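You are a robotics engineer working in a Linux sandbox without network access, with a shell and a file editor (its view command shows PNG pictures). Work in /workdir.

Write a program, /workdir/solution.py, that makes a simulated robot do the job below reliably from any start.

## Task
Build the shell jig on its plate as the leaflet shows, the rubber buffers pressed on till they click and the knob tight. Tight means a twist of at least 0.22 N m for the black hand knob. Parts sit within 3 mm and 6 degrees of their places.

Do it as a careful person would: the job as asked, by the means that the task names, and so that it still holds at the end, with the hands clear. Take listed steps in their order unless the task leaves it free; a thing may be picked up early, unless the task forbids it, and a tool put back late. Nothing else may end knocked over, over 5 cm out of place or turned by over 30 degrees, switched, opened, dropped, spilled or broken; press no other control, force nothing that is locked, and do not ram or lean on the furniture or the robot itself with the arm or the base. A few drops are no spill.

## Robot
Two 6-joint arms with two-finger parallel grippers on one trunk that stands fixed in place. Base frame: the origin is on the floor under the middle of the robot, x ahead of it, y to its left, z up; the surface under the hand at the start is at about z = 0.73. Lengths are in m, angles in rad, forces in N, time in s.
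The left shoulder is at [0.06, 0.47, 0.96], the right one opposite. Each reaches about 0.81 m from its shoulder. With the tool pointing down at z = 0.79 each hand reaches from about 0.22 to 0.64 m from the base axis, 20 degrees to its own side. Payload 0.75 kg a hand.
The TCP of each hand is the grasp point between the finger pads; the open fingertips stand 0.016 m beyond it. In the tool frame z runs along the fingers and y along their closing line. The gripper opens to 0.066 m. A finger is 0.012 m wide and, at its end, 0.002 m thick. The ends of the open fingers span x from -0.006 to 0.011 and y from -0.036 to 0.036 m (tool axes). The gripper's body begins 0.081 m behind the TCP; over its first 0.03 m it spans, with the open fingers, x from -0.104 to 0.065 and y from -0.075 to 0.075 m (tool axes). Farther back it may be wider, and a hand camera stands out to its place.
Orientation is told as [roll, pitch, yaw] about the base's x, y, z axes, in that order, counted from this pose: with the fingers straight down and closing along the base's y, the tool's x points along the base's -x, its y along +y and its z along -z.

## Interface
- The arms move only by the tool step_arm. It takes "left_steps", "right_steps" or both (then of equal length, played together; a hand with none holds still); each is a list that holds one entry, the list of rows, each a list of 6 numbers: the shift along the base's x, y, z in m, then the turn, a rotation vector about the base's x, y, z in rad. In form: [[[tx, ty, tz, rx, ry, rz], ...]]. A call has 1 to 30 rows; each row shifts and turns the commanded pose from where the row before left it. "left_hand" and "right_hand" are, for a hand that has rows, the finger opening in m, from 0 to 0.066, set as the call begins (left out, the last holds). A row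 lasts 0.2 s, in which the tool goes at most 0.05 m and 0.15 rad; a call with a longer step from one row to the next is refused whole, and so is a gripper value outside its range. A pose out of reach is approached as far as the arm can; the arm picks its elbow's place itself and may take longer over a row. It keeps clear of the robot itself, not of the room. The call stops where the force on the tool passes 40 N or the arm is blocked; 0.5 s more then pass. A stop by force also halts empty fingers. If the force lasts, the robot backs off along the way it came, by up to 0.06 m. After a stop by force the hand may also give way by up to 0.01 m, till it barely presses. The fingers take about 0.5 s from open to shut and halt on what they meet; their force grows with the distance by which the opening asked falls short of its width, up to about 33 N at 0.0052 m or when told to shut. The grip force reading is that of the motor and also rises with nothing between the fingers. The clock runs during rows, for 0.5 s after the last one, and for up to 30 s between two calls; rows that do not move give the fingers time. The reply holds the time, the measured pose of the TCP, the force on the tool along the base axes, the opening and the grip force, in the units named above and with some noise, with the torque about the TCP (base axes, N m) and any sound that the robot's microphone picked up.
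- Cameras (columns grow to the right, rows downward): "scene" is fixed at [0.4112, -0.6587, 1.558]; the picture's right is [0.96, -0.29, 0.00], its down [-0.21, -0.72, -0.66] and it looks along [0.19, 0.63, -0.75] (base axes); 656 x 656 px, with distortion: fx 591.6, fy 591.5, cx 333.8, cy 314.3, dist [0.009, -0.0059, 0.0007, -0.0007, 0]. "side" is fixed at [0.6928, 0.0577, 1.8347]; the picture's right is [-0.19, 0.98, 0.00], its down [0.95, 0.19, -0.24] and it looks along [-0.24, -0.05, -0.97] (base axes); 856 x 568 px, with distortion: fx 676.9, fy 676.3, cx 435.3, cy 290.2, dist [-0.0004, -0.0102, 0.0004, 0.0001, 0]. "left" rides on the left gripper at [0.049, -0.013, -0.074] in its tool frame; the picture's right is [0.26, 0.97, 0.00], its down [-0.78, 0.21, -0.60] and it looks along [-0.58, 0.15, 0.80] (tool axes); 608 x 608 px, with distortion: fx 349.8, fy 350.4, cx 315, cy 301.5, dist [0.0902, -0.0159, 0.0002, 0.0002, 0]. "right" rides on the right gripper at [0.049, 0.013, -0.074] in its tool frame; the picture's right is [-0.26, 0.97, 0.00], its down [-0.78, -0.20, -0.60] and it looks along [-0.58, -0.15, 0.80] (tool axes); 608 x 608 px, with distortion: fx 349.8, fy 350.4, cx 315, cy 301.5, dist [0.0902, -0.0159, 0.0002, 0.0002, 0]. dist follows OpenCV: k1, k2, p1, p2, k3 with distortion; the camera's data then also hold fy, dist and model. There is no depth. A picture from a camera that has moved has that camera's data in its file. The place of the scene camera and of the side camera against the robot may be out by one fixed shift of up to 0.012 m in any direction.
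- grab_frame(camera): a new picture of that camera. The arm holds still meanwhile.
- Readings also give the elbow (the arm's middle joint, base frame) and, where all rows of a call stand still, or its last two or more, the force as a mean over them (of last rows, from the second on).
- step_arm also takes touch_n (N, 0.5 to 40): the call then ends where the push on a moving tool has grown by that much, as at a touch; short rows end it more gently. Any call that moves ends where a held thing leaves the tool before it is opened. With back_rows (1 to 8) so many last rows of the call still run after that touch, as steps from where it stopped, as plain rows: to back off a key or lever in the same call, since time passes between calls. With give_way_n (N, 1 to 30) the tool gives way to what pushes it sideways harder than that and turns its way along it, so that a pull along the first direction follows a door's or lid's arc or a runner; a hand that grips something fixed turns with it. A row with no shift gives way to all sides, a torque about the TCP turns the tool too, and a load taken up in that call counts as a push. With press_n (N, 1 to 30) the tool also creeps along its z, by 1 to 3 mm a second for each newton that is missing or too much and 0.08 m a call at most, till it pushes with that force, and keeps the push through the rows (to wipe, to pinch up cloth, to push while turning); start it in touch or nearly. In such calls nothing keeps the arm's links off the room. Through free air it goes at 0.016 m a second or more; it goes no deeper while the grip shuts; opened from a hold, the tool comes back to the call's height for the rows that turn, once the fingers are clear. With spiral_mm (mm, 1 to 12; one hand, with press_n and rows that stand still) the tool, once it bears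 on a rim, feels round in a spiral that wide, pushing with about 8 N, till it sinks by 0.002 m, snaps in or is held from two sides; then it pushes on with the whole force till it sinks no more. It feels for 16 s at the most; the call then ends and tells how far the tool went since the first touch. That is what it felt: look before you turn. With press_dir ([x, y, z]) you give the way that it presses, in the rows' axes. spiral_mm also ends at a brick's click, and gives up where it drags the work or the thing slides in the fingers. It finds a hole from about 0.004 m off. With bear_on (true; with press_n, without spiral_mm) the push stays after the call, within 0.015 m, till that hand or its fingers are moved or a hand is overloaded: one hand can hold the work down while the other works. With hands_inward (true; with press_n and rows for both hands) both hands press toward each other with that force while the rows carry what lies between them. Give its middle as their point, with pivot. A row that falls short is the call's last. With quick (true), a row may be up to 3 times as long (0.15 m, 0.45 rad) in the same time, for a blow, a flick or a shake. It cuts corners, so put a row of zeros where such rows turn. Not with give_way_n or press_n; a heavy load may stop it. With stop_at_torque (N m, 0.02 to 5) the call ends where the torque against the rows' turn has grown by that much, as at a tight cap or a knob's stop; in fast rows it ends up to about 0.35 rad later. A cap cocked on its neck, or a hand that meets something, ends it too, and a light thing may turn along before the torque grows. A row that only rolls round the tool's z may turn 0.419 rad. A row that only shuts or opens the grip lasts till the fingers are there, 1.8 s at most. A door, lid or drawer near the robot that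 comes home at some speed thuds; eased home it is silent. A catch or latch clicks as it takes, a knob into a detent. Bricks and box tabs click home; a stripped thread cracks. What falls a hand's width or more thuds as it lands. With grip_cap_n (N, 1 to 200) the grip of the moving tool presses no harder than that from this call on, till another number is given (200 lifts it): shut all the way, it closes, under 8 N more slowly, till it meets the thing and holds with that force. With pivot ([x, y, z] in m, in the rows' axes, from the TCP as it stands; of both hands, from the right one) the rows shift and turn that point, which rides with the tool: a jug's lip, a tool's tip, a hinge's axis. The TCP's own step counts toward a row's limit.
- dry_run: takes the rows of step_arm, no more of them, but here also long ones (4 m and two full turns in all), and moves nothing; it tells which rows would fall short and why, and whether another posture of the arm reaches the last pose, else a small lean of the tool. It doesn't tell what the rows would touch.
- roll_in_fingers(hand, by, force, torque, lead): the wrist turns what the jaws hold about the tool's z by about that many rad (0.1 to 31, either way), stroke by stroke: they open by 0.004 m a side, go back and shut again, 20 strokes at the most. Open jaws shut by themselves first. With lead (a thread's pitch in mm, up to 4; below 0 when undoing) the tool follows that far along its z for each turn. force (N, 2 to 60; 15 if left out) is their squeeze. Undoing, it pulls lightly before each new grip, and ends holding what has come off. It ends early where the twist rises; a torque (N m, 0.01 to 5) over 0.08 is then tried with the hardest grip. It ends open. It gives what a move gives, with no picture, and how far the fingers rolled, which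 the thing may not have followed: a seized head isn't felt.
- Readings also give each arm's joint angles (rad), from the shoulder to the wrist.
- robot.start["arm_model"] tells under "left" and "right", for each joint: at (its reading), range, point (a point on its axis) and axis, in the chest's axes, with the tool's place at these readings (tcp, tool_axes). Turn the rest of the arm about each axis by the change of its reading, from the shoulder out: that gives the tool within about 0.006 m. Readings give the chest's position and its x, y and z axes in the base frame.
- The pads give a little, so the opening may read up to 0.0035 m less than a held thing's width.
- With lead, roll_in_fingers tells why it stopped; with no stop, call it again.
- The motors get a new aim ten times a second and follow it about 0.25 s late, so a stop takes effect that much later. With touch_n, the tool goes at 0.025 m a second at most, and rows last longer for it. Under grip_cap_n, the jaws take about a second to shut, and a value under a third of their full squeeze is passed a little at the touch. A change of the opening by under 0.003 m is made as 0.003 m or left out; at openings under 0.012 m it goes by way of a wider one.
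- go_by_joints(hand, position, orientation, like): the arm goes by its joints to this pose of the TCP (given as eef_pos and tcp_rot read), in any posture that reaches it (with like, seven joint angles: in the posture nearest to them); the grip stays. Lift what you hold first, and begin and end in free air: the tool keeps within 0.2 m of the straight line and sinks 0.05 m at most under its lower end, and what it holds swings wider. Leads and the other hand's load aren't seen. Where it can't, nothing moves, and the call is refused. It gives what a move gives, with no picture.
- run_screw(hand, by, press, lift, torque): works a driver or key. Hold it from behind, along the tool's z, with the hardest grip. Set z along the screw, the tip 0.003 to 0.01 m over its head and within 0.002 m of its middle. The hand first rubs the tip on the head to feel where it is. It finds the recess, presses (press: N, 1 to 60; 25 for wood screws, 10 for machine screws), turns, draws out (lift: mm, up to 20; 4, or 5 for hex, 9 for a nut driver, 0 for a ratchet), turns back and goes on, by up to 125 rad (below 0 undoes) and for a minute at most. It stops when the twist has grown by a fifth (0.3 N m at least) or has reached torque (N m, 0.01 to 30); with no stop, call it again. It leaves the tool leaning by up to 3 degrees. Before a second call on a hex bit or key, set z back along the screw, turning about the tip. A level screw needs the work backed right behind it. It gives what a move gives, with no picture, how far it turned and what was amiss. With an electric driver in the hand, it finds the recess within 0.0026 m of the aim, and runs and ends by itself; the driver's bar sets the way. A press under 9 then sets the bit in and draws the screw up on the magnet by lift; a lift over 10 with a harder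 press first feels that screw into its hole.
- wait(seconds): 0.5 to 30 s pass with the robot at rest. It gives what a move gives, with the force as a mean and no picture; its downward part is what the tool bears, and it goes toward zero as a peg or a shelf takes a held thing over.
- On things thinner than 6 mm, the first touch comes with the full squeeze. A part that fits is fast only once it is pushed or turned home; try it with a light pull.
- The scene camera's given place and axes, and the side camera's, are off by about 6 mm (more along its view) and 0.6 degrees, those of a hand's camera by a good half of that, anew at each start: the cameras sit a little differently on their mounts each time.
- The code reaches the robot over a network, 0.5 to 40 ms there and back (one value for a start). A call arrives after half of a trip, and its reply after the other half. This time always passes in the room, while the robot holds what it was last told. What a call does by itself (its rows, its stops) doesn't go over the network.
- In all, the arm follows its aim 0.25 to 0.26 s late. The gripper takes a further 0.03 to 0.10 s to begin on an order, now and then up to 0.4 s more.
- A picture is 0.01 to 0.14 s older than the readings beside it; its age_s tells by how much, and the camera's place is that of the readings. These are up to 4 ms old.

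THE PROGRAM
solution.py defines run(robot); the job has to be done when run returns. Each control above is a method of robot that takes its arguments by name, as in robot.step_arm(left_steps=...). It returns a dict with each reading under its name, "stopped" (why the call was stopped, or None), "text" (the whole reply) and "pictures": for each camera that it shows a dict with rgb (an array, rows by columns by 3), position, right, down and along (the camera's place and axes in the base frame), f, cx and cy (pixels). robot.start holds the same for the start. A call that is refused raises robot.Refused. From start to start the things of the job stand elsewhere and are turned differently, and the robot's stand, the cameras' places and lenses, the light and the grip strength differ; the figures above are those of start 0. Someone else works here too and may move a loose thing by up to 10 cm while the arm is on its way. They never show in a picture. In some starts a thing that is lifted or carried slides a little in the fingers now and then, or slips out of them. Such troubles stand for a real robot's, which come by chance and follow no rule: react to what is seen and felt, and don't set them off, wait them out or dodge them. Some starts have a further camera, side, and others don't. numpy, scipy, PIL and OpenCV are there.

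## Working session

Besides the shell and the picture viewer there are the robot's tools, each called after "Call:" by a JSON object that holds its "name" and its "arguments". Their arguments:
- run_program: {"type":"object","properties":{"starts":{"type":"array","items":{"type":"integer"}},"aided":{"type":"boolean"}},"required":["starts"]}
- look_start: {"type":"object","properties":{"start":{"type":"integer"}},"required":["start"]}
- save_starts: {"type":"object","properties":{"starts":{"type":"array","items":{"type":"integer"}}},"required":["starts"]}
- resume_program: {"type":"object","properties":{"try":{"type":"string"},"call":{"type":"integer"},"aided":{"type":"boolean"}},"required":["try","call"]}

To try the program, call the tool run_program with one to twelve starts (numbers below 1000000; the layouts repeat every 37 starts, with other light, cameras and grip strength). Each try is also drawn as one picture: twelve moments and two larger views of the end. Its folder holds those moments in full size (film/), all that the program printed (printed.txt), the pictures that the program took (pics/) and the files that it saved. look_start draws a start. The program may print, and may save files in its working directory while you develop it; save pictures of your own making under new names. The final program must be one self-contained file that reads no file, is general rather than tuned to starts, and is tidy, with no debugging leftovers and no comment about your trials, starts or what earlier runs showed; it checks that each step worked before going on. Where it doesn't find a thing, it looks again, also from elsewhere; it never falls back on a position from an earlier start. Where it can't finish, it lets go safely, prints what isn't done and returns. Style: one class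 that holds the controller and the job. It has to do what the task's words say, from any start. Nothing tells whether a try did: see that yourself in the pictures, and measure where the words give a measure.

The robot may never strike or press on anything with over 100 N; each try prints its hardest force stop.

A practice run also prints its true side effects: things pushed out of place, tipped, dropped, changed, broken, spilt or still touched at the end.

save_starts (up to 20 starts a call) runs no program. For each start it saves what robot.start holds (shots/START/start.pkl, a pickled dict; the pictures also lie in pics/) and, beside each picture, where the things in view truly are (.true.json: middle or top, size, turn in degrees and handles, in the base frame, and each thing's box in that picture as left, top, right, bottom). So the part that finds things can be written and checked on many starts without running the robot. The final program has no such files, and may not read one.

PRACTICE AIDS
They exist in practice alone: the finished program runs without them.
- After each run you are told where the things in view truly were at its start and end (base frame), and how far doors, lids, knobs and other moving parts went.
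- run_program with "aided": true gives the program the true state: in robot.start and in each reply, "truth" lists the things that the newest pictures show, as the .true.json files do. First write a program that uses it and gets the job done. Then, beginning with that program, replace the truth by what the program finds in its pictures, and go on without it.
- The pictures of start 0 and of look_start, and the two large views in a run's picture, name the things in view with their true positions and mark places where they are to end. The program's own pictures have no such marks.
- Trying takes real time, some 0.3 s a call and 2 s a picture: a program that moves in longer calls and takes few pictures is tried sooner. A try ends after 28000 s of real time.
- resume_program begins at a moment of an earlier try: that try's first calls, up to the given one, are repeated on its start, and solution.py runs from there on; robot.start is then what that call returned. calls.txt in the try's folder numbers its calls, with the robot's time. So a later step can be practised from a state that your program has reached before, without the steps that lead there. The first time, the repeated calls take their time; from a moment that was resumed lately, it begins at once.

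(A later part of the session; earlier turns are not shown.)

```bash
cd /workdir && cat src/g2_view.py src/g4_things.py src/g6_finding.py src/g7_grips.py
```

```text
# ---------------------------------------------------------------- pictures
def make_view(picture):
    axes = np.array([picture['right'], picture['down'], picture['along']], float).T
    image = cv2.GaussianBlur(np.asarray(picture['rgb'], np.float32), (0, 0), 0.6)
    return Record(T=pose(Rotation.from_matrix(axes).as_matrix(), picture['position']), image=image,
                  f=np.array([picture['f'], picture.get('fy', picture['f'])]),
                  centre=np.array([picture['cx'], picture['cy']]),
                  dist=np.array(picture.get('dist', np.zeros(5)), float),
                  hidden=np.zeros(image.shape[:2], bool))


def project(view, points):
    local = (points - view.T[:3, 3]) @ view.T[:3, :3]
    depth = np.maximum(local[:, 2], 1e-3)
    x, y = local[:, 0] / depth, local[:, 1] / depth
    k1, k2, p1, p2 = view.dist[:4]
    r2 = np.minimum(x * x + y * y, 2.5)
    gain = 1 + k1 * r2 + k2 * r2 * r2
    return np.c_[x * gain + 2 * p1 * x * y + p2 * (r2 + 2 * x * x),
                 y * gain + 2 * p2 * x * y + p1 * (r2 + 2 * y * y)] * view.f + view.centre


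def rays(view, pixels):
    matrix = np.array([[view.f[0], 0, view.centre[0]], [0, view.f[1], view.centre[1]], [0, 0, 1]])
    flat = cv2.undistortPoints(np.asarray(pixels, float).reshape(-1, 1, 2), matrix, view.dist).reshape(-1, 2)
    return unit(np.c_[flat, np.ones(len(flat))] @ view.T[:3, :3].T)


def on_level(view, pixels, z):
    """Where the rays through the pixels meet the level z."""
    way = rays(view, pixels)
    return view.T[:3, 3] + way * ((z - view.T[2, 3]) / np.minimum(way[:, 2], -1e-3))[:, None]


def in_sight(view, pixels):
    height, width = view.hidden.shape
    inside = ((pixels > 3) & (pixels < (width - 4, height - 4))).all(1)
    u, v = np.clip(pixels + 0.5, 0, (width - 1, height - 1)).astype(int).T
    return inside & ~view.hidden[v, u]


def covered(eye, points, bodies):
    """Which of the points lie behind one of the bodies, seen from the eye."""
    result = np.zeros(len(points), bool)
    for body in bodies:
        for frame, solid in body.shape.solids:
            into = inverse(body.T @ frame)
            start = apply(into, points)
            way = apply(into, eye) - start
            far = np.linalg.norm(way, axis=1)
            way = way / far[:, None] + 1e-9
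            a, b = (solid.low - start) / way, (solid.high - start) / way
            enter = np.maximum(np.minimum(a, b).max(1), 0.0007)
            leave = np.minimum(np.maximum(a, b).min(1), far)
            k = np.nonzero((leave > enter) & ~result)[0]
            if len(k):
                t = enter[k, None] + (leave - enter)[k, None] * np.linspace(0.01, 0.99, 24) ** 1.3
                cell = ((start[k, None] + t[..., None] * way[k, None] - solid.low) / solid.size).astype(int)
                cell = np.clip(cell, 0, np.array(solid.grid.shape[::-1]) - 1)
                result[k] = solid.grid[cell[..., 2], cell[..., 1], cell[..., 0]].any(1)
    return result


def visible_edges(view, body, bodies, spacing=3.0):
    """Indices of evenly spread edge points of the body that the view should show."""
    s = body.shape
    eye = apply(inverse(body.T), view.T[:3, 3])
    sight = eye - s.point
    one, two = (s.one * sight).sum(1) > 0, (s.two * sight).sum(1) > 0
    k = np.nonzero((one != two) | (s.sharp & one))[0]
    points = apply(body.T, s.point[k])
    pixels = project(view, points)
    keep = in_sight(view, pixels) & ((points - view.T[:3, 3]) @ view.T[:3, 2] > 0.015)
    k, points, pixels = k[keep], points[keep], pixels[keep]
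    onward = project(view, points + (s.tangent[k] * s.length[k, None]) @ body.T[:3, :3].T)
    count = np.floor(np.cumsum(np.minimum(np.linalg.norm(onward - pixels, axis=1) / spacing, 1)) + 0.5)
    keep = np.diff(count, prepend=0) > 0
    k, points = k[keep], points[keep]
    return k[~covered(view.T[:3, 3], points, bodies)]


def match_edges(view, points, tangents, sigma):
    """For each edge point: how far off (px) the likeliest edge of the picture runs, how that
    changes as the point moves (px per m), and how far the match can be trusted."""
    pixels = project(view, points)
    along = unit(project(view, points + 1e-4 * tangents) - pixels)
    normal = np.c_[-along[:, 1], along[:, 0]]
    reach = int(np.ceil(2.5 * sigma))
    offsets = np.arange(-reach - 1.5, reach + 2)
    lines = []
    for side in (-1.5, 0, 1.5):
        at = (pixels[:, None] + side * along[:, None] + offsets[:, None] * normal[:, None]).astype(np.float32)
        lines.append(cv2.remap(view.image, at[..., 0], at[..., 1], cv2.INTER_LINEAR, borderMode=cv2.BORDER_REPLICATE))
    profile = sum(lines) / 3
    step = np.linalg.norm(np.diff(profile, axis=1), axis=2)
    a, b, c = step[:, :-2], step[:, 1:-1], step[:, 2:]
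    slant = np.linalg.norm(lines[2] - lines[0], axis=2)
    slant = (slant[:, 1:-2] + slant[:, 2:-1]) / 6
    strength = np.maximum(b - 1.5 * slant, 0) * ((b > a) & (b >= c) & (b > 3.5))
    off = np.arange(-reach, reach + 1) + np.clip(0.5 * (a - c) / np.minimum(a - 2 * b + c, -1e-6), -0.5, 0.5)
    weight = (strength / (strength + 8)) ** 2 * np.exp(-0.5 * (off / sigma) ** 2)
    best = np.arange(len(points)), weight.argmax(1)
    off = off[best]
    trust = weight[best] / (weight.sum(1) + 0.1) * in_sight(view, pixels + off[:, None] * normal)
    slope = np.stack([((project(view, points + 1e-5 * e) - pixels) * normal).sum(1) for e in np.eye(3)], 1) / 1e-5
    return off, slope, trust


def edge_points(view, movers, bodies, spacing=3.0):
    picks = [(body, visible_edges(view, body, bodies, spacing)) for body in movers]
    return (np.vstack([apply(body.T, body.shape.point[k]) for body, k in picks]),
            np.vstack([body.shape.tangent[k] @ body.T[:3, :3].T for body, k in picks]))


def as_if_moved(view, motion):
    """The view in which things look as if they had made the motion."""
    return Record(**{**vars(view), 'T': inverse(motion) @ view.T})


def align(view, movers, bodies, centre, spread, reach, motion=STILL):
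    """The motion that lays the movers' edges on the picture's. `spread` is its covariance beforehand,
    as a twist about `centre`; `reach` is how far (px) edges are sought at first."""
    stiffness = np.linalg.inv(spread)
    coarse = np.geomspace(max(reach, 1.2), 1.2, 2 + int(4 * np.log(max(reach, 1.2))))
    for sigmas in (coarse, (1.2, 0.8, 0.8)):
        points, tangents = edge_points(as_if_moved(view, motion), movers, bodies)
        if len(points) < 8:
            return Record(motion=STILL, spread=spread, score=0.0, count=0)
        for sigma in sigmas:
            off, slope, trust = match_edges(as_if_moved(view, motion), points, tangents, sigma)
            rows = np.c_[np.cross(points - centre, slope), slope]
            weight = trust / ((2.5 * sigma) ** 2 + (slope ** 2).sum(1) * 0.0005 ** 2)
            known = stiffness + rows.T @ (rows * weight[:, None])
            twist = twist_between(motion @ pose(p=centre), pose(p=centre))
            motion = motion @ nudged(STILL, np.linalg.solve(known, rows.T @ (weight * off) - stiffness @ twist), centre)
    return Record(motion=motion, spread=np.linalg.inv(known), score=trust.mean(), count=len(points))


def edge_maps(view):
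    """For twelve directions, how near each pixel is to an edge across that direction."""
    smooth = cv2.GaussianBlur(view.image, (0, 0), 1.0)
    gx, gy = cv2.Sobel(smooth, cv2.CV_32F, 1, 0) / 8, cv2.Sobel(smooth, cv2.CV_32F, 0, 1) / 8
    maps = []
    for a in np.arange(12) * np.pi / 12:
        across = np.linalg.norm(gx * np.cos(a) + gy * np.sin(a), axis=2)
        edge = np.maximum(across - 2 * np.linalg.norm(gy * np.cos(a) - gx * np.sin(a), axis=2), 0)
        edge = cv2.dilate(edge / (edge + 4) * ~view.hidden, np.ones((5, 5)))
        maps.append(np.pad(cv2.GaussianBlur(edge, (0, 0), 2.5), 1))
    return np.array(maps)


def edge_directions(view, points, tangents):
    """The pixels of edge points, and which of the twelve edge maps belongs to each."""
    pixels = project(view, points)
    along = project(view, points + 1e-4 * tangents) - pixels
    return pixels, np.round(np.arctan2(along[:, 0], -along[:, 1]) * 12 / np.pi).astype(int) % 12


def nearness(maps, pixels, direction):
    u, v = np.clip(pixels + 1.5, 0, np.array(maps.shape[:0:-1]) - 1).astype(int).transpose(2, 0, 1)
    return maps[direction, v, u]


def search(view, movers, bodies, centre, spread, tries):
    """Like `align`, for a motion that may be large: the likeliest of many are followed up."""
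    points, tangents = edge_points(view, movers, bodies, 12)
    direction = edge_directions(view, points, tangents)[1]
    twists = np.random.default_rng(0).multivariate_normal(np.zeros(6), 1.5 * spread, tries)
    maps, scores = edge_maps(view), []
    for some in np.array_split(twists, tries // 500):
        moved = (points - centre) @ Rotation.from_rotvec(some[:, :3]).as_matrix().transpose(0, 2, 1)
        pixels = project(view, (moved + centre + some[:, None, 3:]).reshape(-1, 3)).reshape(len(some), -1, 2)
        scores.append(nearness(maps, pixels, direction).sum(1))
    fits = [align(view, movers, bodies, centre, spread, 7, nudged(STILL, twists[k], centre))
            for k in np.argsort(-np.concatenate(scores))[:6]]
    return max(fits, key=lambda fit: fit.score ** 2 * fit.count)


# ---------------------------------------------------------------- the kit (mm)
# The board's frame lies on the mat under the middle of the jig; a part's lies in the middle of its foot.
MAT, MAT_THICK = (-176.5, 138.5, -404.5, 405), 12
PLATE, PLATE_TOP = (-100, 100, -203.3, 170.2), 14.7
BLOCK, BLOCK_TOP = (84.9, 124.7, -375.2, -245.5), 11.7
PLATE_LABEL, MAT_LABEL = (-88.9, -71, -187.9, -112.9), (-176.5, -162.3, -75.4, 75.4)
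POST_Y, STUD_Y, PIN_Y, STUD_HIGH = 148.2, -158.3, -186.3, 41.3
SLOT_X, RIB_Y, PEG_X = 24, 62, 56
SHELF = {'low rib': 72.1, 'tall rib': 94.9}
RACK = ('low rib', 'tall rib', 'low rib', 'long rib', 'long rib')
RACK_X, RACK_Y, RACK_PITCH = -10, 216, 43
SHELL = (98, 125, 135)
UPRIGHT = pose(turn(EX * np.pi / 2))


def bore(r, x, y, top, bottom, chamfer=1.2):
    return lathe([(r + chamfer, top), (r, top - chamfer), (r, bottom)], x, y)


def board_shape():
    plate = [slab(oblong(*PLATE, 8), 0, PLATE_TOP), bore(5.2, 0, POST_Y, PLATE_TOP, 4),
             bore(4.2, 0, PIN_Y, PLATE_TOP, 4)]
    for x in (-SLOT_X, SLOT_X):
        plate.append([ring(oblong(x - 6.4 - wider, x + 6.4 + wider, -60.6 - wider, 60.6 + wider), PLATE_TOP - deep)
                      for wider, deep in ((1.2, 0), (0, 1.2), (0, 10.7))])
    block = [slab(oblong(*BLOCK, 3), 0, BLOCK_TOP), bore(5.2, 104, -270.8, BLOCK_TOP, 2, 0.1),
             bore(4.2, 104, -345.1, BLOCK_TOP, 2, 0.1)]
    stud = [lathe([(3.9, PLATE_TOP), (3.9, PLATE_TOP + STUD_HIGH - 1), (2.9, PLATE_TOP + STUD_HIGH)], 0, STUD_Y)]
    cheeks = [slab(oblong(-12, 12, -3.2, 3.2) + (RACK_X + x, RACK_Y + RACK_PITCH * k + y), 0, 21.5)
              for k in range(len(RACK)) for x in (-45, 45) for y in (-10.2, 10.2)]
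    printed = [[ring(oblong(*PLATE_LABEL), PLATE_TOP)], [ring(oblong(*MAT_LABEL), 0)], [ring(oblong(*MAT), 0)]]
    return shape((plate, STILL, 1.5, 0.7), (block, STILL, 1.5, 0.7), (stud, STILL, 1.5, 0.5),
                 (cheeks, STILL, 2, 0.8), (printed, STILL, 2, None))


def arc(wide, high, x0, x1, n):
    t = np.linspace(np.arccos(x0 / wide), np.arccos(x1 / wide), n)
    return np.c_[wide * np.cos(t), high * np.sin(t)]


def rib_piece(half):
    return [slab(np.vstack([half, half[::-1] * (-1, 1)]), -6, 6)], UPRIGHT, 2, 0.6


def long_rib_shape():
    wide, high = np.array(SHELL[1:]) * np.sqrt(1 - (SLOT_X / SHELL[0]) ** 2)
    slot, floor, chamfer = 6.3, 54.6, 3

    def lip(x, lower=0.0):
        return x, high * np.sqrt(1 - (x / wide) ** 2) - chamfer - lower

    return shape(rib_piece(np.vstack([
        [(60, -10), (60, 0)], arc(wide, high, wide, RIB_Y + slot + chamfer, 16),
        [lip(RIB_Y + slot, 1.5), (RIB_Y + slot, floor), (RIB_Y - slot, floor), lip(RIB_Y - slot)],
        arc(wide, high, RIB_Y - slot - chamfer, slot + chamfer, 8), [lip(slot), (slot, floor)]])))


def cross_rib_shape(kind, y):
    wide, high = np.array(SHELL[::2]) * np.sqrt(1 - (y / SHELL[1]) ** 2)
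    shelf, slot, wall = SHELF[kind], 6.5, 43
    half = np.vstack([[(SLOT_X - slot, 0), (SLOT_X - slot, 55.8), (SLOT_X + slot, 55.8), (SLOT_X + slot, 0)],
                      arc(wide, high, wide, wide * np.sqrt(1 - (shelf / high) ** 2), 12), [(wall, shelf)],
                      arc(wide, high, wall, 3, 9)])
    pegs = [lathe([(3.8, shelf), (3.8, shelf + 9), (2.8, shelf + 10)], x) for x in (-PEG_X, PEG_X)]
    return shape(rib_piece(half), (pegs, STILL, 1.5, 0.5))


def star(inset):
    a = np.arange(60) * np.pi / 30
    r = np.interp(np.abs(wrap(5 * a - np.pi / 2)), np.linspace(0, np.pi, 7), (19.7, 19.6, 19.2, 18.4, 17.5, 17.1, 16.9)) - inset
    return np.c_[r * np.cos(a), r * np.sin(a)]


def kit_shapes():
    def small(*lofts):
        return shape((lofts, STILL, 1, 0.4))

    return {
        'board': board_shape(),
        'long rib': long_rib_shape(),
        'tall rib': cross_rib_shape('tall rib', 0),
        'low rib': cross_rib_shape('low rib', RIB_Y),
        'buffer': small(lathe([(4, 10), (4, 0.5), (4.5, 0), (10, 0), (10, 14), (7, 17)])),
        'post': small(lathe([(4, 0), (5, 1), (5, 10), (10, 10), (10, 38), (8, 40)])),
        'pin': small(lathe([(3, 0), (4, 1), (4, 10), (7, 10), (7, 28), (4, 28), (4, 37), (3, 38)])),
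        'sleeve': small(lathe([(9, 0), (9, 18)]), lathe([(5.4, 18), (4.4, 17), (4.4, 1), (5.4, 0)])),
        'strap': small(slab(oblong(-36.5, 36.5, -13, 13, 3), 0, 12),
                       bore(4.4, 3.5, 0, 12, 0), bore(4.4, -24.6, 0, 12, 0)),
        'knob': small(lathe([(8.2, 0), (8.2, 9.3)]), [ring(star(0), 9.3), ring(star(0), 21.3), ring(star(2.7), 24)]),
    }


# ---------------------------------------------------------------- the hand (mm, tool frame)
OPEN = 0.066
# Cuts through a finger: z, x from and to, and y from and to, counted outward from its pad.
FINGER = ((17, -2.3, 7.7, 0, 1.75), (-30, -18.7, 17.2, 4.35, 22), (-47, -23, 23, 6, 23.5), (-51.5, -24, 32, 6.5, 22),
          (-68, -16, 22, 5.5, 29))


def finger_rings(sign):
    return [ring(oblong(x0, x1, *sorted((sign * y0, sign * y1))), z) for z, x0, x1, y0, y1 in FINGER[::-1]]


def fingertips_shape(gap):
    """The outlines of both fingers' ends, by which a hand's camera finds how it sits."""
    tips = shape(*(([finger_rings(sign)[-2:]], pose(p=sign * gap / 2 * EY), 0.6, None) for sign in (-1, 1)))
    tips.sharp[:] = False
    at_root = tips.point[:, 2] < (FINGER[1][0] + 0.5) / 1000
    tips.one[at_root] = tips.two[at_root]
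    return tips


def skin_points(rings, step):
    """Points all over a surface through rings."""
    levels = [a + (b - a) * t for a, b in zip(rings, rings[1:])
              for t in np.linspace(0, 1, 2 + int(abs(b[0, 2] - a[0, 2]) / step))]
    return thinned(np.vstack([loft_edges([level], step)[0] for level in levels]), step) / 1000


FINGER_SKIN = np.vstack([skin_points(finger_rings(1)[-2:], 2.5), skin_points(finger_rings(1)[:-1], 5)])
PALM = [skin_points(slab(oblong(-27, 20, -75, 75), -100, -75), 8),
        skin_points(slab(oblong(-104, -30, -26, 26), -142, -92), 9),
        skin_points(slab(oblong(20, 64, -25, 25), -93, -71), 6),
        skin_points(slab(circle(38), -235, -100), 14)]


def hand_skin(gap):
    finger = FINGER_SKIN + gap / 2 * EY
    return np.vstack([finger, finger * (1, -1, 1), *PALM])


def hand_mask(view, hand, gap, whole=False):
    """Which pixels of a view the fingers of a hand fill, or the whole hand."""
    pieces = [loft_edges(piece, 2)[0] / 1000 + sign * gap / 2 * EY
              for sign in (-1, 1) for piece in zip(finger_rings(sign), finger_rings(sign)[1:])]
    mask = np.zeros(view.hidden.shape, np.uint8)
    for points in pieces + PALM * whole:
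        local = apply(inverse(view.T) @ hand, points)
        pixels = project(view, apply(hand, points[local[:, 2] > 0.4 * np.linalg.norm(local, axis=1)]))
        if len(pixels) > 2:
            cv2.fillConvexPoly(mask, cv2.convexHull(np.round(pixels).astype(np.int32)), 1)
    return cv2.dilate(mask, np.ones((7, 7), np.uint8)) > 0


# ---------------------------------------------------------------- how the small parts look
# For each kind: its colour, the radius of its patch of that colour, the height of its middle (mm).
LOOKS = {'knob': ('black', 18, 15), 'buffer': ('black', 10, 8.5), 'post': ('red', 11, 24), 'sleeve': ('brass', 8, 9),
         'strap': ('blue', 20, 6), 'pin': ('steel', 6.5, 19)}
SAME_BOTH_WAYS = ('pin', 'sleeve')
SEEK_AREA = (-222, 235, -600, 450)
SEEK_SPOTS = ((-110, -340), (-20, -420), (90, -330), (-30, -260), (130, -190), (-150, -190), (-150, -30), (140, -30),
              (-150, 140), (130, 140), (0, 300), (-120, -500), (110, -500))
SLANTS = ((0, 0), (0.7, 0.15), (-0.7, 0.15))
LEVELS = np.array([-MAT_THICK, 0, BLOCK_TOP, PLATE_TOP]) / 1000


def colour_masks(view, mat_colour):
    """Which pixels have the colour of which parts, judged against the colour of the mat."""
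    red, green, blue = np.log(np.maximum(cv2.GaussianBlur(view.image, (0, 0), 1.0), 3) / mat_colour).transpose(2, 0, 1)
    light, warm, lush = (red + green + blue) / 3, red - blue, green - (red + blue) / 2
    shade = np.clip(128 + 100 * light, 0, 255).astype(np.uint8)
    return {'black': ((light < -0.8) | (light < -0.2) & (lush < -0.07)) & (np.abs(warm) < 0.35),
            'red': (lush < -0.35) & (warm > 0.6),
            'brass': (lush > 0.02) & (warm > 0.85),
            'blue': warm < -0.4,
            'steel': (lush < -0.055) & (np.abs(warm) < 0.24) & (light > -0.3),
            'uneven': cv2.absdiff(shade, cv2.medianBlur(shade, 61)) > 10}


def outline_mask(view, body):
    """The pixels within a body's outline."""
    hull = cv2.convexHull(np.round(project(view, apply(body.T, body.shape.outline))).astype(np.int32))
    return cv2.fillConvexPoly(np.zeros(view.hidden.shape, np.uint8), hull, 1) > 0


def within(box, points, wider=0):
    """Which points (m) lie over a box (mm)."""
    x, y = points[..., 0] * 1000, points[..., 1] * 1000
    return (x > box[0] - wider) & (x < box[1] + wider) & (y > box[2] - wider) & (y < box[3] + wider)


def patches(mask, seen, radius):
    """Cells of a map around which a patch of about that radius stands out."""
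    def mean(r):
        return cv2.GaussianBlur((mask & seen).astype(np.float32), (0, 0), r) / np.maximum(
            cv2.GaussianBlur(seen.astype(np.float32), (0, 0), r), 0.1)

    inner = mean(0.6 * radius)
    response = inner - 1.15 * mean(1.2 * radius)
    peaks = (response == cv2.dilate(response, np.ones((2 * int(radius) + 1,) * 2))) & (response > 0.2) & (inner > 0.5)
    peaks &= cv2.GaussianBlur(seen.astype(np.float32), (0, 0), 0.6 * radius) > 0.8
    return sorted(map(tuple, np.argwhere(peaks)), key=lambda cell: -response[cell])


def ways_to_lie(kind):
    """Axes that a part may have, and whether it then rests on a level face."""
    spins = {'strap': range(0, 360, 10), 'knob': range(0, 72, 12)}.get(kind, [0])
    tilts = [0] if kind == 'strap' else range(0, 91 if kind in SAME_BOTH_WAYS else 181, 30)
    return [(Rotation.from_euler('ZYZ', (heading, tilt, spin), degrees=True).as_matrix(), tilt % 90 == 0)
            for tilt in tilts for heading in range(0, 360, {0: 360, 90: 15, 180: 360}.get(tilt, 30))
            for spin in spins[::3 if tilt % 180 else 1]]


def middle(body):
    return apply(body.T, EZ * LOOKS[body.kind][2] / 1000)


# How far a part may be from a first guess, as a twist about its middle.
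RESTING_SPREAD = np.diag([0.004, 0.004, 0.2, 0.004, 0.004, 0.0007]) ** 2
LEANING_SPREAD = np.diag([0.2, 0.2, 0.2, 0.005, 0.005, 0.005]) ** 2
FOLLOWING_SPREAD = {True: np.diag([0.004, 0.004, 0.05, 0.002, 0.002, 0.0005]) ** 2,
                    False: np.diag([0.04, 0.04, 0.04, 0.0015, 0.0015, 0.0015]) ** 2}


def is_plain(part):
    """Whether the view that a part was last fitted to leaves no doubt that it is there."""
    return part.score > 0.42 and part.contrast > (0.15 if part.kind == 'pin' else 0.5)


# ---------------------------------------------------------------- how the parts are held
WIDTH = {'long rib': 12, 'tall rib': 12, 'low rib': 12, 'buffer': 20, 'post': 20, 'pin': 14, 'sleeve': 18,
         'strap': 26, 'knob': 37}
MASS = {'long rib': 0.15, 'tall rib': 0.12, 'low rib': 0.09, 'strap': 0.05, 'sleeve': 0.03, 'pin': 0.03, 'post': 0.03}
# Heights at which the pads may meet a small part (mm), the best one first.
PAD_HEIGHTS = {'buffer': (8.5, 10, 11.5, 7, 5.5), 'post': (28, 22), 'pin': (19, 22, 16), 'sleeve': (10, 12, 8, 6),
               'strap': (7.5, 9), 'knob': (16, 18, 14)}
# How far a part may sit from where it was taken, and how far if it has slid, as a twist about the pads.
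GRIP_SPREAD = np.diag([0.012, 0.02, 0.012, 0.001, 0.0005, 0.001]) ** 2
SLID_SPREAD = np.diag([0.012, 0.1, 0.012, 0.004, 0.0005, 0.004]) ** 2


def grips(kind, rib):
    """The ways to hold a part: the hand's pose in the part's frame, and what speaks against each."""
    if kind in PAD_HEIGHTS:
        pads = [((x, 1.1 * (kind == 'knob'), z), 0.3 * k + abs(x) / 10) for k, z in enumerate(PAD_HEIGHTS[kind])
                for x in ((0, -12, 12) if kind == 'strap' else (0,))]
        leans = {'strap': range(-48, 49, 6), 'knob': range(-174, 181, 6)}.get(kind, range(0, 181, 6))
    else:
        frame, solid = rib.solids[0]
        face = np.flip(solid.grid[len(solid.grid) // 2], 0)
        inside = cv2.distanceTransform(face.astype(np.uint8), cv2.DIST_L2, 3) * solid.size * 1000
        pads, leans = [], range(-50, 51, 5)
        for x in range(-80, 81, 4):
            column = inside[:, int((x / 1000 - solid.low[0]) / solid.size)]
            row = np.argmax(column > 0) + int(0.017 / solid.size)
            if column[row] > 6.5:
                pads.append(((x, 0, (solid.high[1] - row * solid.size) * 1000), abs(x) / 20))
    return [Record(H=pose(R, np.array(pad) / 1000 - R @ PAD), cost=cost) for pad, cost in pads
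            for R in (tool_axes(0, np.radians(lean), roll) for lean in leans for roll in (0, np.pi))]


def likenesses(kind):
    """The turns of a part that make no difference to it."""
    count = {'strap': 1, 'knob': 5}.get(kind, 36 if kind in PAD_HEIGHTS else 2)
    spins = [pose(turn(EZ * 2 * np.pi * k / count)) for k in range(count)]
    if kind in SAME_BOTH_WAYS:
        spins += [spin @ pose(turn(EX * np.pi), EZ * LOOKS[kind][2] / 500) for spin in spins]
    return spins


def strain(q):
    """What speaks against a posture: joints near their limits, above all a stretched elbow, and a twisted wrist."""
    spare = np.minimum(q - LOWEST, HIGHEST - q)
    if spare.min() < 0.04:
        return np.inf
    return 2 * np.maximum(1 - spare / 0.3, 0).sum() + 1.2 / (spare[2] + 0.16) + 0.3 * (abs(q[3]) + abs(q[5]))


# ---------------------------------------------------------------- the leaflet
BACK_OFF, HOVER = 0.035, 0.02


def place(kind, at, entries=(), points=((0, 0, 0),), heading=0.0, host=None):
    """Where a part goes (mm, on the board or on the part at the place `host`), how high above that it meets
    each mouth that it has to enter, and which of its points must be in line there."""
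    return Record(kind=kind, T=pose(turn(EZ * heading), np.array(at) / 1000), entries=np.array(entries) / 1000,
                  points=np.array(points) / 1000, host=host, part=None)


def leaflet():
    """The places of all parts, in the order in which they are filled."""
    tab, slots = ((-60, 0, -10), (60, 0, -10)), ((-SLOT_X, 0, 0), (SLOT_X, 0, 0))
    long_ribs = [place('long rib', (x, 0, PLATE_TOP), [10], tab, np.pi / 2) for x in (SLOT_X, -SLOT_X)]
    cross_ribs = [place(kind, (0, y, PLATE_TOP), [top, 54.6], slots)
                  for kind, y, top in (('tall rib', 0, 130), ('low rib', -RIB_Y, 113), ('low rib', RIB_Y, 113))]
    buffers = [place('buffer', (x, 0, SHELF[rib.kind]), [10], host=rib) for rib in cross_ribs for x in (PEG_X, -PEG_X)]
    return long_ribs + cross_ribs + buffers + [
        place('post', (0, POST_Y, PLATE_TOP - 10), [10]),
        place('sleeve', (0, STUD_Y, PLATE_TOP), [STUD_HIGH]),
        place('pin', (0, PIN_Y, PLATE_TOP - 10), [10]),
        place('strap', (0, STUD_Y - 3.5, PLATE_TOP + 18), [STUD_HIGH - 18, 10], ((3.5, 0, 0), (-24.6, 0, 0)), np.pi / 2),
        place('knob', (0, STUD_Y, PLATE_TOP + 30), [STUD_HIGH - 30])]
```

```bash
cd /workdir && cat src/c1_motion.py src/c2_room.py src/c3_look.py
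```

```text
class JigBuilder:
    """Drives the two arms and builds the shell jig."""

    def __init__(self, robot):
        self.robot = robot
        self.reading = robot.start
        self.shapes = kit_shapes()
        self.grips = {kind: grips(kind, self.shapes[kind]) for kind in WIDTH}
        self.bodies = []
        self.board = None
        self.ground = None
        self.map = None
        self.sounds = ''
        self.arms = [Record(side=side, error=np.zeros(len(ERROR_SPREAD)), spread=np.diag(ERROR_SPREAD ** 2 + 1e-14),
                            q=None, aim=None, way=None, trim=np.zeros((3, 6)), gap=OPEN, mount=None, held=None, taken=None, grip=None, load=0.0,
                            mat_colour=np.array([115.0, 134, 123]))
                     for side in SHOULDER]
        self.left, self.right = self.arms
        self.read(robot.start)

    # ------------------------------------------------------------ moving
    def read(self, reply):
        self.reading = reply
        for arm in self.arms:
            q = np.array(reply[arm.side + '_joint angles'])[[0, 1, 3, 4, 5, 6]] * MIRROR[arm.side]
            T, axes, places = chain(arm.side, q)
            q += np.linalg.pinv(np.cross(axes, T[:3, 3] - places).T) @ (reply[arm.side + '_eef_pos'] - T[:3, 3])
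            if arm.q is not None:
                kept = np.exp(-np.sqrt(np.abs(q - arm.q).sum() / 0.1))
                arm.error[REST] *= kept
                arm.spread[REST] *= kept
                arm.spread[:, REST] *= kept
                arm.spread[REST, REST] += np.diag(ERROR_SPREAD[REST] ** 2) * (1 - kept ** 2)
            arm.q, arm.gap = q, reply[arm.side + '_finger_gap']
            if arm.held:
                arm.held.T = self.hand(arm) @ arm.grip

    def other(self, arm):
        return self.right if arm is self.left else self.left

    def hand(self, arm, q=None):
        return true_hand(arm.side, arm.q if q is None else q, arm.error, arm.load)

    def joints(self, arm, T):
        return joints_to_read(arm.side, T, arm.error, arm.load)

    def reaches(self, arm, T):
        q = self.joints(arm, T)
        return bool(((q > LOWEST) & (q < HIGHEST)).all())

    def pose_read(self, arm):
        R = Rotation.from_euler('xyz', self.reading[arm.side + '_tcp_rot']).as_matrix()
        return pose(R @ tool_axes(0, 0), self.reading[arm.side + '_eef_pos'])

    def send(self, arm, aims, pause=1, opening=None, **options):
        """Command the poses `aims` one after the other."""
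        rows = []
        for aim in aims:
            twist = twist_between(aim, arm.aim)
            count = int(max(np.linalg.norm(twist[:3]) / 0.145, np.linalg.norm(twist[3:]) / 0.048)) + 1
            for _ in range(count):
                rows.append(np.roll(twist / count, 3).round(4).tolist())
                arm.aim = nudged(arm.aim, np.roll(rows[-1], 3))
        rows += [[0.0] * 6] * pause
        if opening is not None:
            options[arm.side + '_hand'] = float(np.clip(opening, 0, OPEN))
        for k in range(0, len(rows), 30):
            self.read(self.robot.step_arm(**{arm.side + '_steps': [rows[k:k + 30]]}, **options))
            self.sounds += self.reading['text']
            if self.reading['stopped']:
                arm.aim = self.pose_read(arm)
                raise RuntimeError('the %s arm was stopped: %s' % (arm.side, self.reading['stopped']))

    def drive(self, arm, path, **options):
        """Bring the joints through the readings `path`. Each is led by what it is going to trail;
        one that has nowhere to go is left slack."""
        q, way, aims = arm.q, np.zeros(6, int), []
        for goal in path:
            moves = np.abs(goal - q) > 0.001
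            way, q = np.where(moves, np.sign(goal - q), way).astype(int), np.where(moves, goal, q)
            aims.append(chain(arm.side, q + usual_lag(arm.side, q, way, arm.load) + arm.trim[way, range(6)])[0])
        arm.way = way
        self.send(arm, aims, **options)

    def glide(self, arm, *stops, step=0.006, **options):
        """Move the hand on straight lines through the poses `stops`."""
        vias = [via for ends in zip((self.hand(arm),) + stops, stops) for via in between(*ends, step)]
        self.drive(arm, [self.joints(arm, via) for via in vias], **options)

    def shift(self, arm, by, **options):
        self.glide(arm, shifted(self.hand(arm), by), **options)

    def come_in(self, arm, T, back, about):
        """Move to T from `back`. Shoulder, elbow and wrist only follow the aim's scatter together if each has
        some way to go, so the hand also turns a little about one of its points."""
        goal = self.joints(arm, T)
        normal = np.r_[turn(EZ * goal[0])[:, 1], 0, 0, 0]
        scatter = np.abs(self.joints(arm, nudged(T, 0.003 * normal)) - goal) + 0.001
        starts = [shifted(nudged(T, angle * normal, apply(T, about)), back)
                  for angle in sorted(np.arange(-0.024, 0.025, 0.004), key=abs)]
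        start = max(starts, key=lambda start: self.reaches(arm, start) * min(
            2.5, *(np.abs(self.joints(arm, start) - goal) / scatter)[[1, 2, 4]]))
        self.glide(arm, start, start, T, step=0.005)

    def arrive(self, arm, T, back, points=(PAD,), within=0.0008):
        """Come in to T from `back` till the given points of the hand are in line. The sticky joints repeat
        themselves only on the same way in, so each miss is taken as a trim for the next."""
        along = unit(back)
        for attempt in range(12):
            self.come_in(arm, T, back, np.mean(points, axis=0))
            miss = (self.joints(arm, T) - arm.q).clip(-0.03, 0.03) * (arm.way != 0)
            arm.trim[arm.way, range(6)] += max(0.7 - 0.15 * attempt, 0.35) * miss
            off = apply(T, points) - apply(self.hand(arm), points)
            if np.linalg.norm(off - 0.7 * np.outer(off @ along, along), axis=1).max() < within * (1 + 0.1 * attempt):
                return
        raise RuntimeError('the %s hand does not come to its place' % arm.side)

    def swing(self, arm, start, end):
        """Joint readings on the plain way between two postures."""
        count = int(np.ceil(np.abs((end - start) * (1.4, 1.4, 1, 0.8, 0.8, 0.6)).max() / 0.06 + 1e-9))
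        return [start + (end - start) * k / count for k in range(1, count + 1)]

    def set_fingers(self, arm, opening, **options):
        self.send(arm, [], pause=4, opening=opening, **options)

    def park_pose(self, arm):
        return pose(tool_axes(0, 0), SHOULDER[arm.side] * (1, 0.95, 1) + (0.25, 0, 0.08))

    def start_arms(self):
        """Take both arms aside, to poses that are then known to be the commanded ones."""
        for arm in self.arms:
            arm.aim = self.park_pose(arm)
            like = np.insert(joints_for(arm.side, arm.aim) * MIRROR[arm.side], 2, 0)
            self.read(self.robot.go_by_joints(hand=arm.side, position=arm.aim[:3, 3].tolist(),
                                              orientation=[0, 0, 0], like=like.tolist()))

    # ------------------------------------------------------------ keeping clear
    def cells(self, points):
        """Cells of the height map under the points, and the points' heights over the mat (mm)."""
        local = apply(inverse(self.board.T), points) * 1000
        i, j = np.clip(local[:, :2] - MAP_CORNER + 0.5, 0, np.array(MAP_SIZE) - 1).astype(int).T
        return i, j, local[:, 2]

    def chart_ground(self):
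        """The height map of what never moves: table, board, the robot's trunk and the bounds of the work place."""
        x, y = np.indices(MAP_SIZE) + np.reshape(MAP_CORNER, (2, 1, 1))
        ahead, aside, _ = apply(self.board.T, np.stack([x, y, 0 * x], -1) / 1000).transpose(2, 0, 1)
        self.ground = np.full(MAP_SIZE, -MAT_THICK, np.float32)
        self.ground[(x > MAT[0]) & (x < MAT[1]) & (y > MAT[2]) & (y < MAT[3])] = 0
        self.ground[ahead < TRUNK_FRONT] = (TRUNK_TOP - self.board.T[2, 3]) * 1000
        arm_bases = np.hypot(ahead - SHOULDER['left'][0], np.abs(aside) - SHOULDER['left'][1]) < 0.09
        self.ground[arm_bases | (x > BOUNDS[0]) | (y > BOUNDS[1])] = 260
        self.mark(self.ground, self.board)

    def mark(self, height, body):
        i, j, z = self.cells(apply(body.T, body.shape.skin))
        np.maximum.at(height, (i, j), z.astype(np.float32))

    def chart(self, without=None):
        """Make the height maps of all that stands on the table, widened by each of the margins."""
        height = self.ground.copy()
        for body in self.bodies:
            if not any(body is other for other in (without, self.board, self.left.held, self.right.held)):
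                self.mark(height, body)
        layers = []
        for r in range(MARGINS[-1] + 1):
            if r in MARGINS:
                layers.append(height + np.float32(0.6 * r))
            height = cv2.dilate(height, cv2.getStructuringElement(cv2.MORPH_RECT if r % 2 else cv2.MORPH_CROSS, (3, 3)))
        self.map = cv2.merge(layers)

    def room(self, points):
        """The widest margin (mm) that all of the points keep; -1 if one is inside something."""
        i, j, z = self.cells(points)
        return ((-1,) + MARGINS)[int((z[:, None] > self.map[i, j]).all(0).sum())]

    def apart(self, arm, points, margin=0.02):
        """Whether the points keep clear of the other arm's hand and of what it holds."""
        other = self.other(arm)
        tree = cKDTree(apply(self.hand(other), self.moving_skin(other)))
        return np.isinf(tree.query(points, distance_upper_bound=margin)[0]).all()

    def moving_skin(self, arm, gap=None):
        skin = hand_skin(arm.gap if gap is None else gap)
        return np.vstack([skin, apply(arm.grip, arm.held.shape.outline)]) if arm.held else skin

    def raised(self, arm, T, height):
        """T lifted to a height, and drawn toward the shoulder as far as the arm's reach asks."""
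        T = shifted(T, EZ * max(height - T[2, 3], 0))
        outward = unit((T[:3, 3] - WRIST_TO_TCP * T[:3, 2] - SHOULDER[arm.side]) * (1, 1, 0))
        for _ in range(20):
            if self.joints(arm, T)[2] > LOWEST[2] + 0.1:
                break
            T = shifted(T, -0.01 * outward)
        return T

    def route(self, arm, T):
        """Joint readings along a clear way to T: the plain one, or one that goes over the top."""
        skin, here = self.moving_skin(arm), self.hand(arm)
        ends = [(end, self.room(apply(end, skin))) for end in (here, T)]
        for height in (None, 0.06, 0.1, 0.14, 0.18, 0.22, 0.26, 0.3, 0.34):
            stops = [] if height is None else [self.raised(arm, end, self.board.T[2, 3] + height) for end in (here, T)]
            if not all(self.reaches(arm, stop) for stop in stops):
                continue
            if stops:
                path = [self.joints(arm, via) for via in between(here, stops[0], 0.02)]
                path += path[-1:] + self.swing(arm, path[-1], self.joints(arm, stops[1]))
                path += path[-1:] + [self.joints(arm, via) for via in between(stops[1], T, 0.02)]
            else:
                path = self.swing(arm, arm.q, self.joints(arm, T))
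            checks = np.array([arm.q] + path)
            hands = [self.hand(arm, q) for q in np.vstack([checks[1:], (checks[1:] + checks[:-1]) / 2])]
            if all(self.room(apply(hand, skin)) >= min([MARGINS[-2]] + [
                    kept - 2 + 100 * np.linalg.norm(twist_between(hand, end) * (0.2, 0.2, 0.2, 1, 1, 1))
                    for end, kept in ends]) for hand in hands) and self.apart(
                    arm, np.vstack([apply(hand, skin[::3]) for hand in hands])):
                return path
        return None

    def travel(self, arm, T, beside=False):
        """Take the hand to T through free air. The other arm makes way, unless this one is to work beside it."""
        if not beside and np.linalg.norm(self.hand(self.other(arm))[:3, 3] - T[:3, 3]) < 0.45:
            self.park(self.other(arm))
        self.chart()
        path = self.route(arm, T)
        if path is None:
            raise RuntimeError('no clear way for the %s arm' % arm.side)
        arm.trim[:] = 0
        self.drive(arm, path, pause=2)

    def park(self, arm):
        if np.linalg.norm(self.hand(arm)[:3, 3] - self.park_pose(arm)[:3, 3]) > 0.05:
            self.travel(arm, self.park_pose(arm), beside=True)

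    # ------------------------------------------------------------ looking
    def picture(self, camera):
        return make_view(self.robot.grab_frame(camera=camera)['pictures'][camera])

    def add(self, kind, T, **more):
        body = Record(kind=kind, shape=self.shapes[kind], T=T, **{'fixed': False, 'placed': False, **more})
        self.bodies.append(body)
        return body

    def landmarks(self):
        return [body for body in self.bodies if body.fixed]

    def find_mount(self, arm):
        """Find how a hand's camera sits, from the outline of the open fingers in its picture."""
        view = make_view(self.robot.start['pictures'][arm.side])
        view.T = inverse(self.pose_read(arm)) @ view.T
        tips = [Record(shape=fingertips_shape(arm.gap), T=STILL)]
        fit = search(view, tips, [], view.T[:3, 3], np.diag([0.005] * 3 + [0.003] * 3) ** 2, 2000)
        arm.mount = inverse(fit.motion) @ view.T
        return fit.score

    def lay_out(self, T):
        """Put the board, with the ribs in their rack, at T."""
        self.bodies = []
        self.board = self.add('board', T, fixed=True)
        for k, kind in enumerate(RACK):
            place = np.array([RACK_X, RACK_Y + RACK_PITCH * k, 10 * (kind == 'long rib')]) / 1000
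            self.add(kind, T @ pose(p=place), fixed=True)

    def find_board(self, view):
        """Seek the board all over the table in front of the robot."""
        self.lay_out(pose(p=(0.48, 0.05, TABLE_TOP + MAT_THICK / 1000)))
        centre = self.board.T[:3, 3]
        fit = search(view, self.bodies, self.bodies, centre, np.diag([0.008, 0.008, 0.04, 0.07, 0.07, 0.008]) ** 2, 30000)
        T = fit.motion @ self.board.T
        self.lay_out(pose(turn(EZ * np.arctan2(T[1, 0], T[0, 0])), (*T[:2, 3], centre[2])))
        self.chart_ground()
        return fit.score

    def look(self, arm):
        """A picture from a hand's camera. The jig's edges in it tell where the hand truly is, which is
        put down to the arm's errors."""
        view, other = self.picture(arm.side), self.other(arm)
        view.T = self.hand(arm) @ arm.mount
        view.hidden = hand_mask(view, self.hand(arm), arm.gap) | hand_mask(view, self.hand(other), other.gap, True)
        eye = view.T[:3, 3]
        slopes = error_slopes(arm.side, arm.q, arm.error, arm.load, eye)
        spread = slopes @ arm.spread @ slopes.T
        reach = view.f[0] * np.sqrt(np.trace(spread[:3, :3]) + np.trace(spread[3:, 3:]) / 0.15 ** 2)
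        if reach > 10:
            fit = search(view, self.landmarks(), self.bodies, eye, spread, 6000)
        else:
            fit = align(view, self.landmarks(), self.bodies, eye, spread, max(reach, 3))
        view.score = fit.score * (fit.score > 0.35 and fit.count > 40)
        if view.score:
            gain = arm.spread @ slopes.T @ np.linalg.inv(spread)
            arm.spread -= gain @ (spread - fit.spread) @ gain.T
            view.T = inverse(fit.motion) @ view.T
            for _ in range(4):
                arm.error += gain @ twist_between(view.T, self.hand(arm) @ arm.mount)
        return view

    def see_held(self, arm, view):
        """Find in a hand's own view how a part sits between its pads: about as it was taken, or else
        as it has slid. Tells how well its edges agree."""
        hand = self.hand(arm)
        arm.held.T = hand @ arm.taken
        axes, about = np.kron(np.eye(2), hand[:3, :3]), apply(hand, PAD)
        fit = align(view, [arm.held], self.bodies, about, axes @ GRIP_SPREAD @ axes.T, 6)
        slid = search(view, [arm.held], self.bodies, about, axes @ SLID_SPREAD @ axes.T, 6000)
        if slid.score > max(fit.score + 0.04, 0.4) and slid.count > 0.7 * fit.count:
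            fit, arm.taken = slid, inverse(hand) @ slid.motion @ arm.held.T
        if fit.score > 0.35:
            arm.grip = inverse(hand) @ fit.motion @ arm.held.T
        arm.held.T = hand @ arm.grip
        return fit.score

    def viewpoint(self, arm, target, distance, swivel=0.0, lean=0.0):
        """A reachable, clear pose in which the hand's camera sees the target past the fingertips."""
        self.chart()
        spot = arm.mount[:3, 3] + distance * unit(np.array([0.008, 0, 0.017]) - arm.mount[:3, 3])
        for more, aside in sorted(product(np.arange(-0.5, 1, 0.05), np.arange(-0.9, 1, 0.3)),
                                  key=lambda change: np.hypot(change[0], 0.7 * change[1])):
            R = tool_axes(heading_to(arm.side, target) + swivel + aside, lean + more)
            T = pose(R, target - R @ spot)
            if self.reaches(arm, T) and self.room(apply(T, self.moving_skin(arm, OPEN))) >= MARGINS[-2]:
                return T
        return None

    def calibrate(self, arm):
        """Show the plate to a hand's camera from several sides, to learn the arm's errors."""
        inward = -np.sign(SHOULDER[arm.side][1])
        good = 0
        for distance, swivel, lean in ((0.36, 0, 0), (0.3, -0.6, 0.15), (0.28, 0.5, -0.15), (0.26, -0.2, 0.4),
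                                       (0.34, -0.3, 0.2), (0.32, 0.3, 0.1)):
            T = self.viewpoint(arm, apply(self.board.T, (-0.02, -0.03 - 0.04 * inward, 0)), distance, swivel * inward, lean)
            if T is not None and good < 3:
                self.travel(arm, T)
                good += self.look(arm).score > 0.45
        if good < 3:
            raise RuntimeError("the %s hand's camera does not make out the plate" % arm.side)
```

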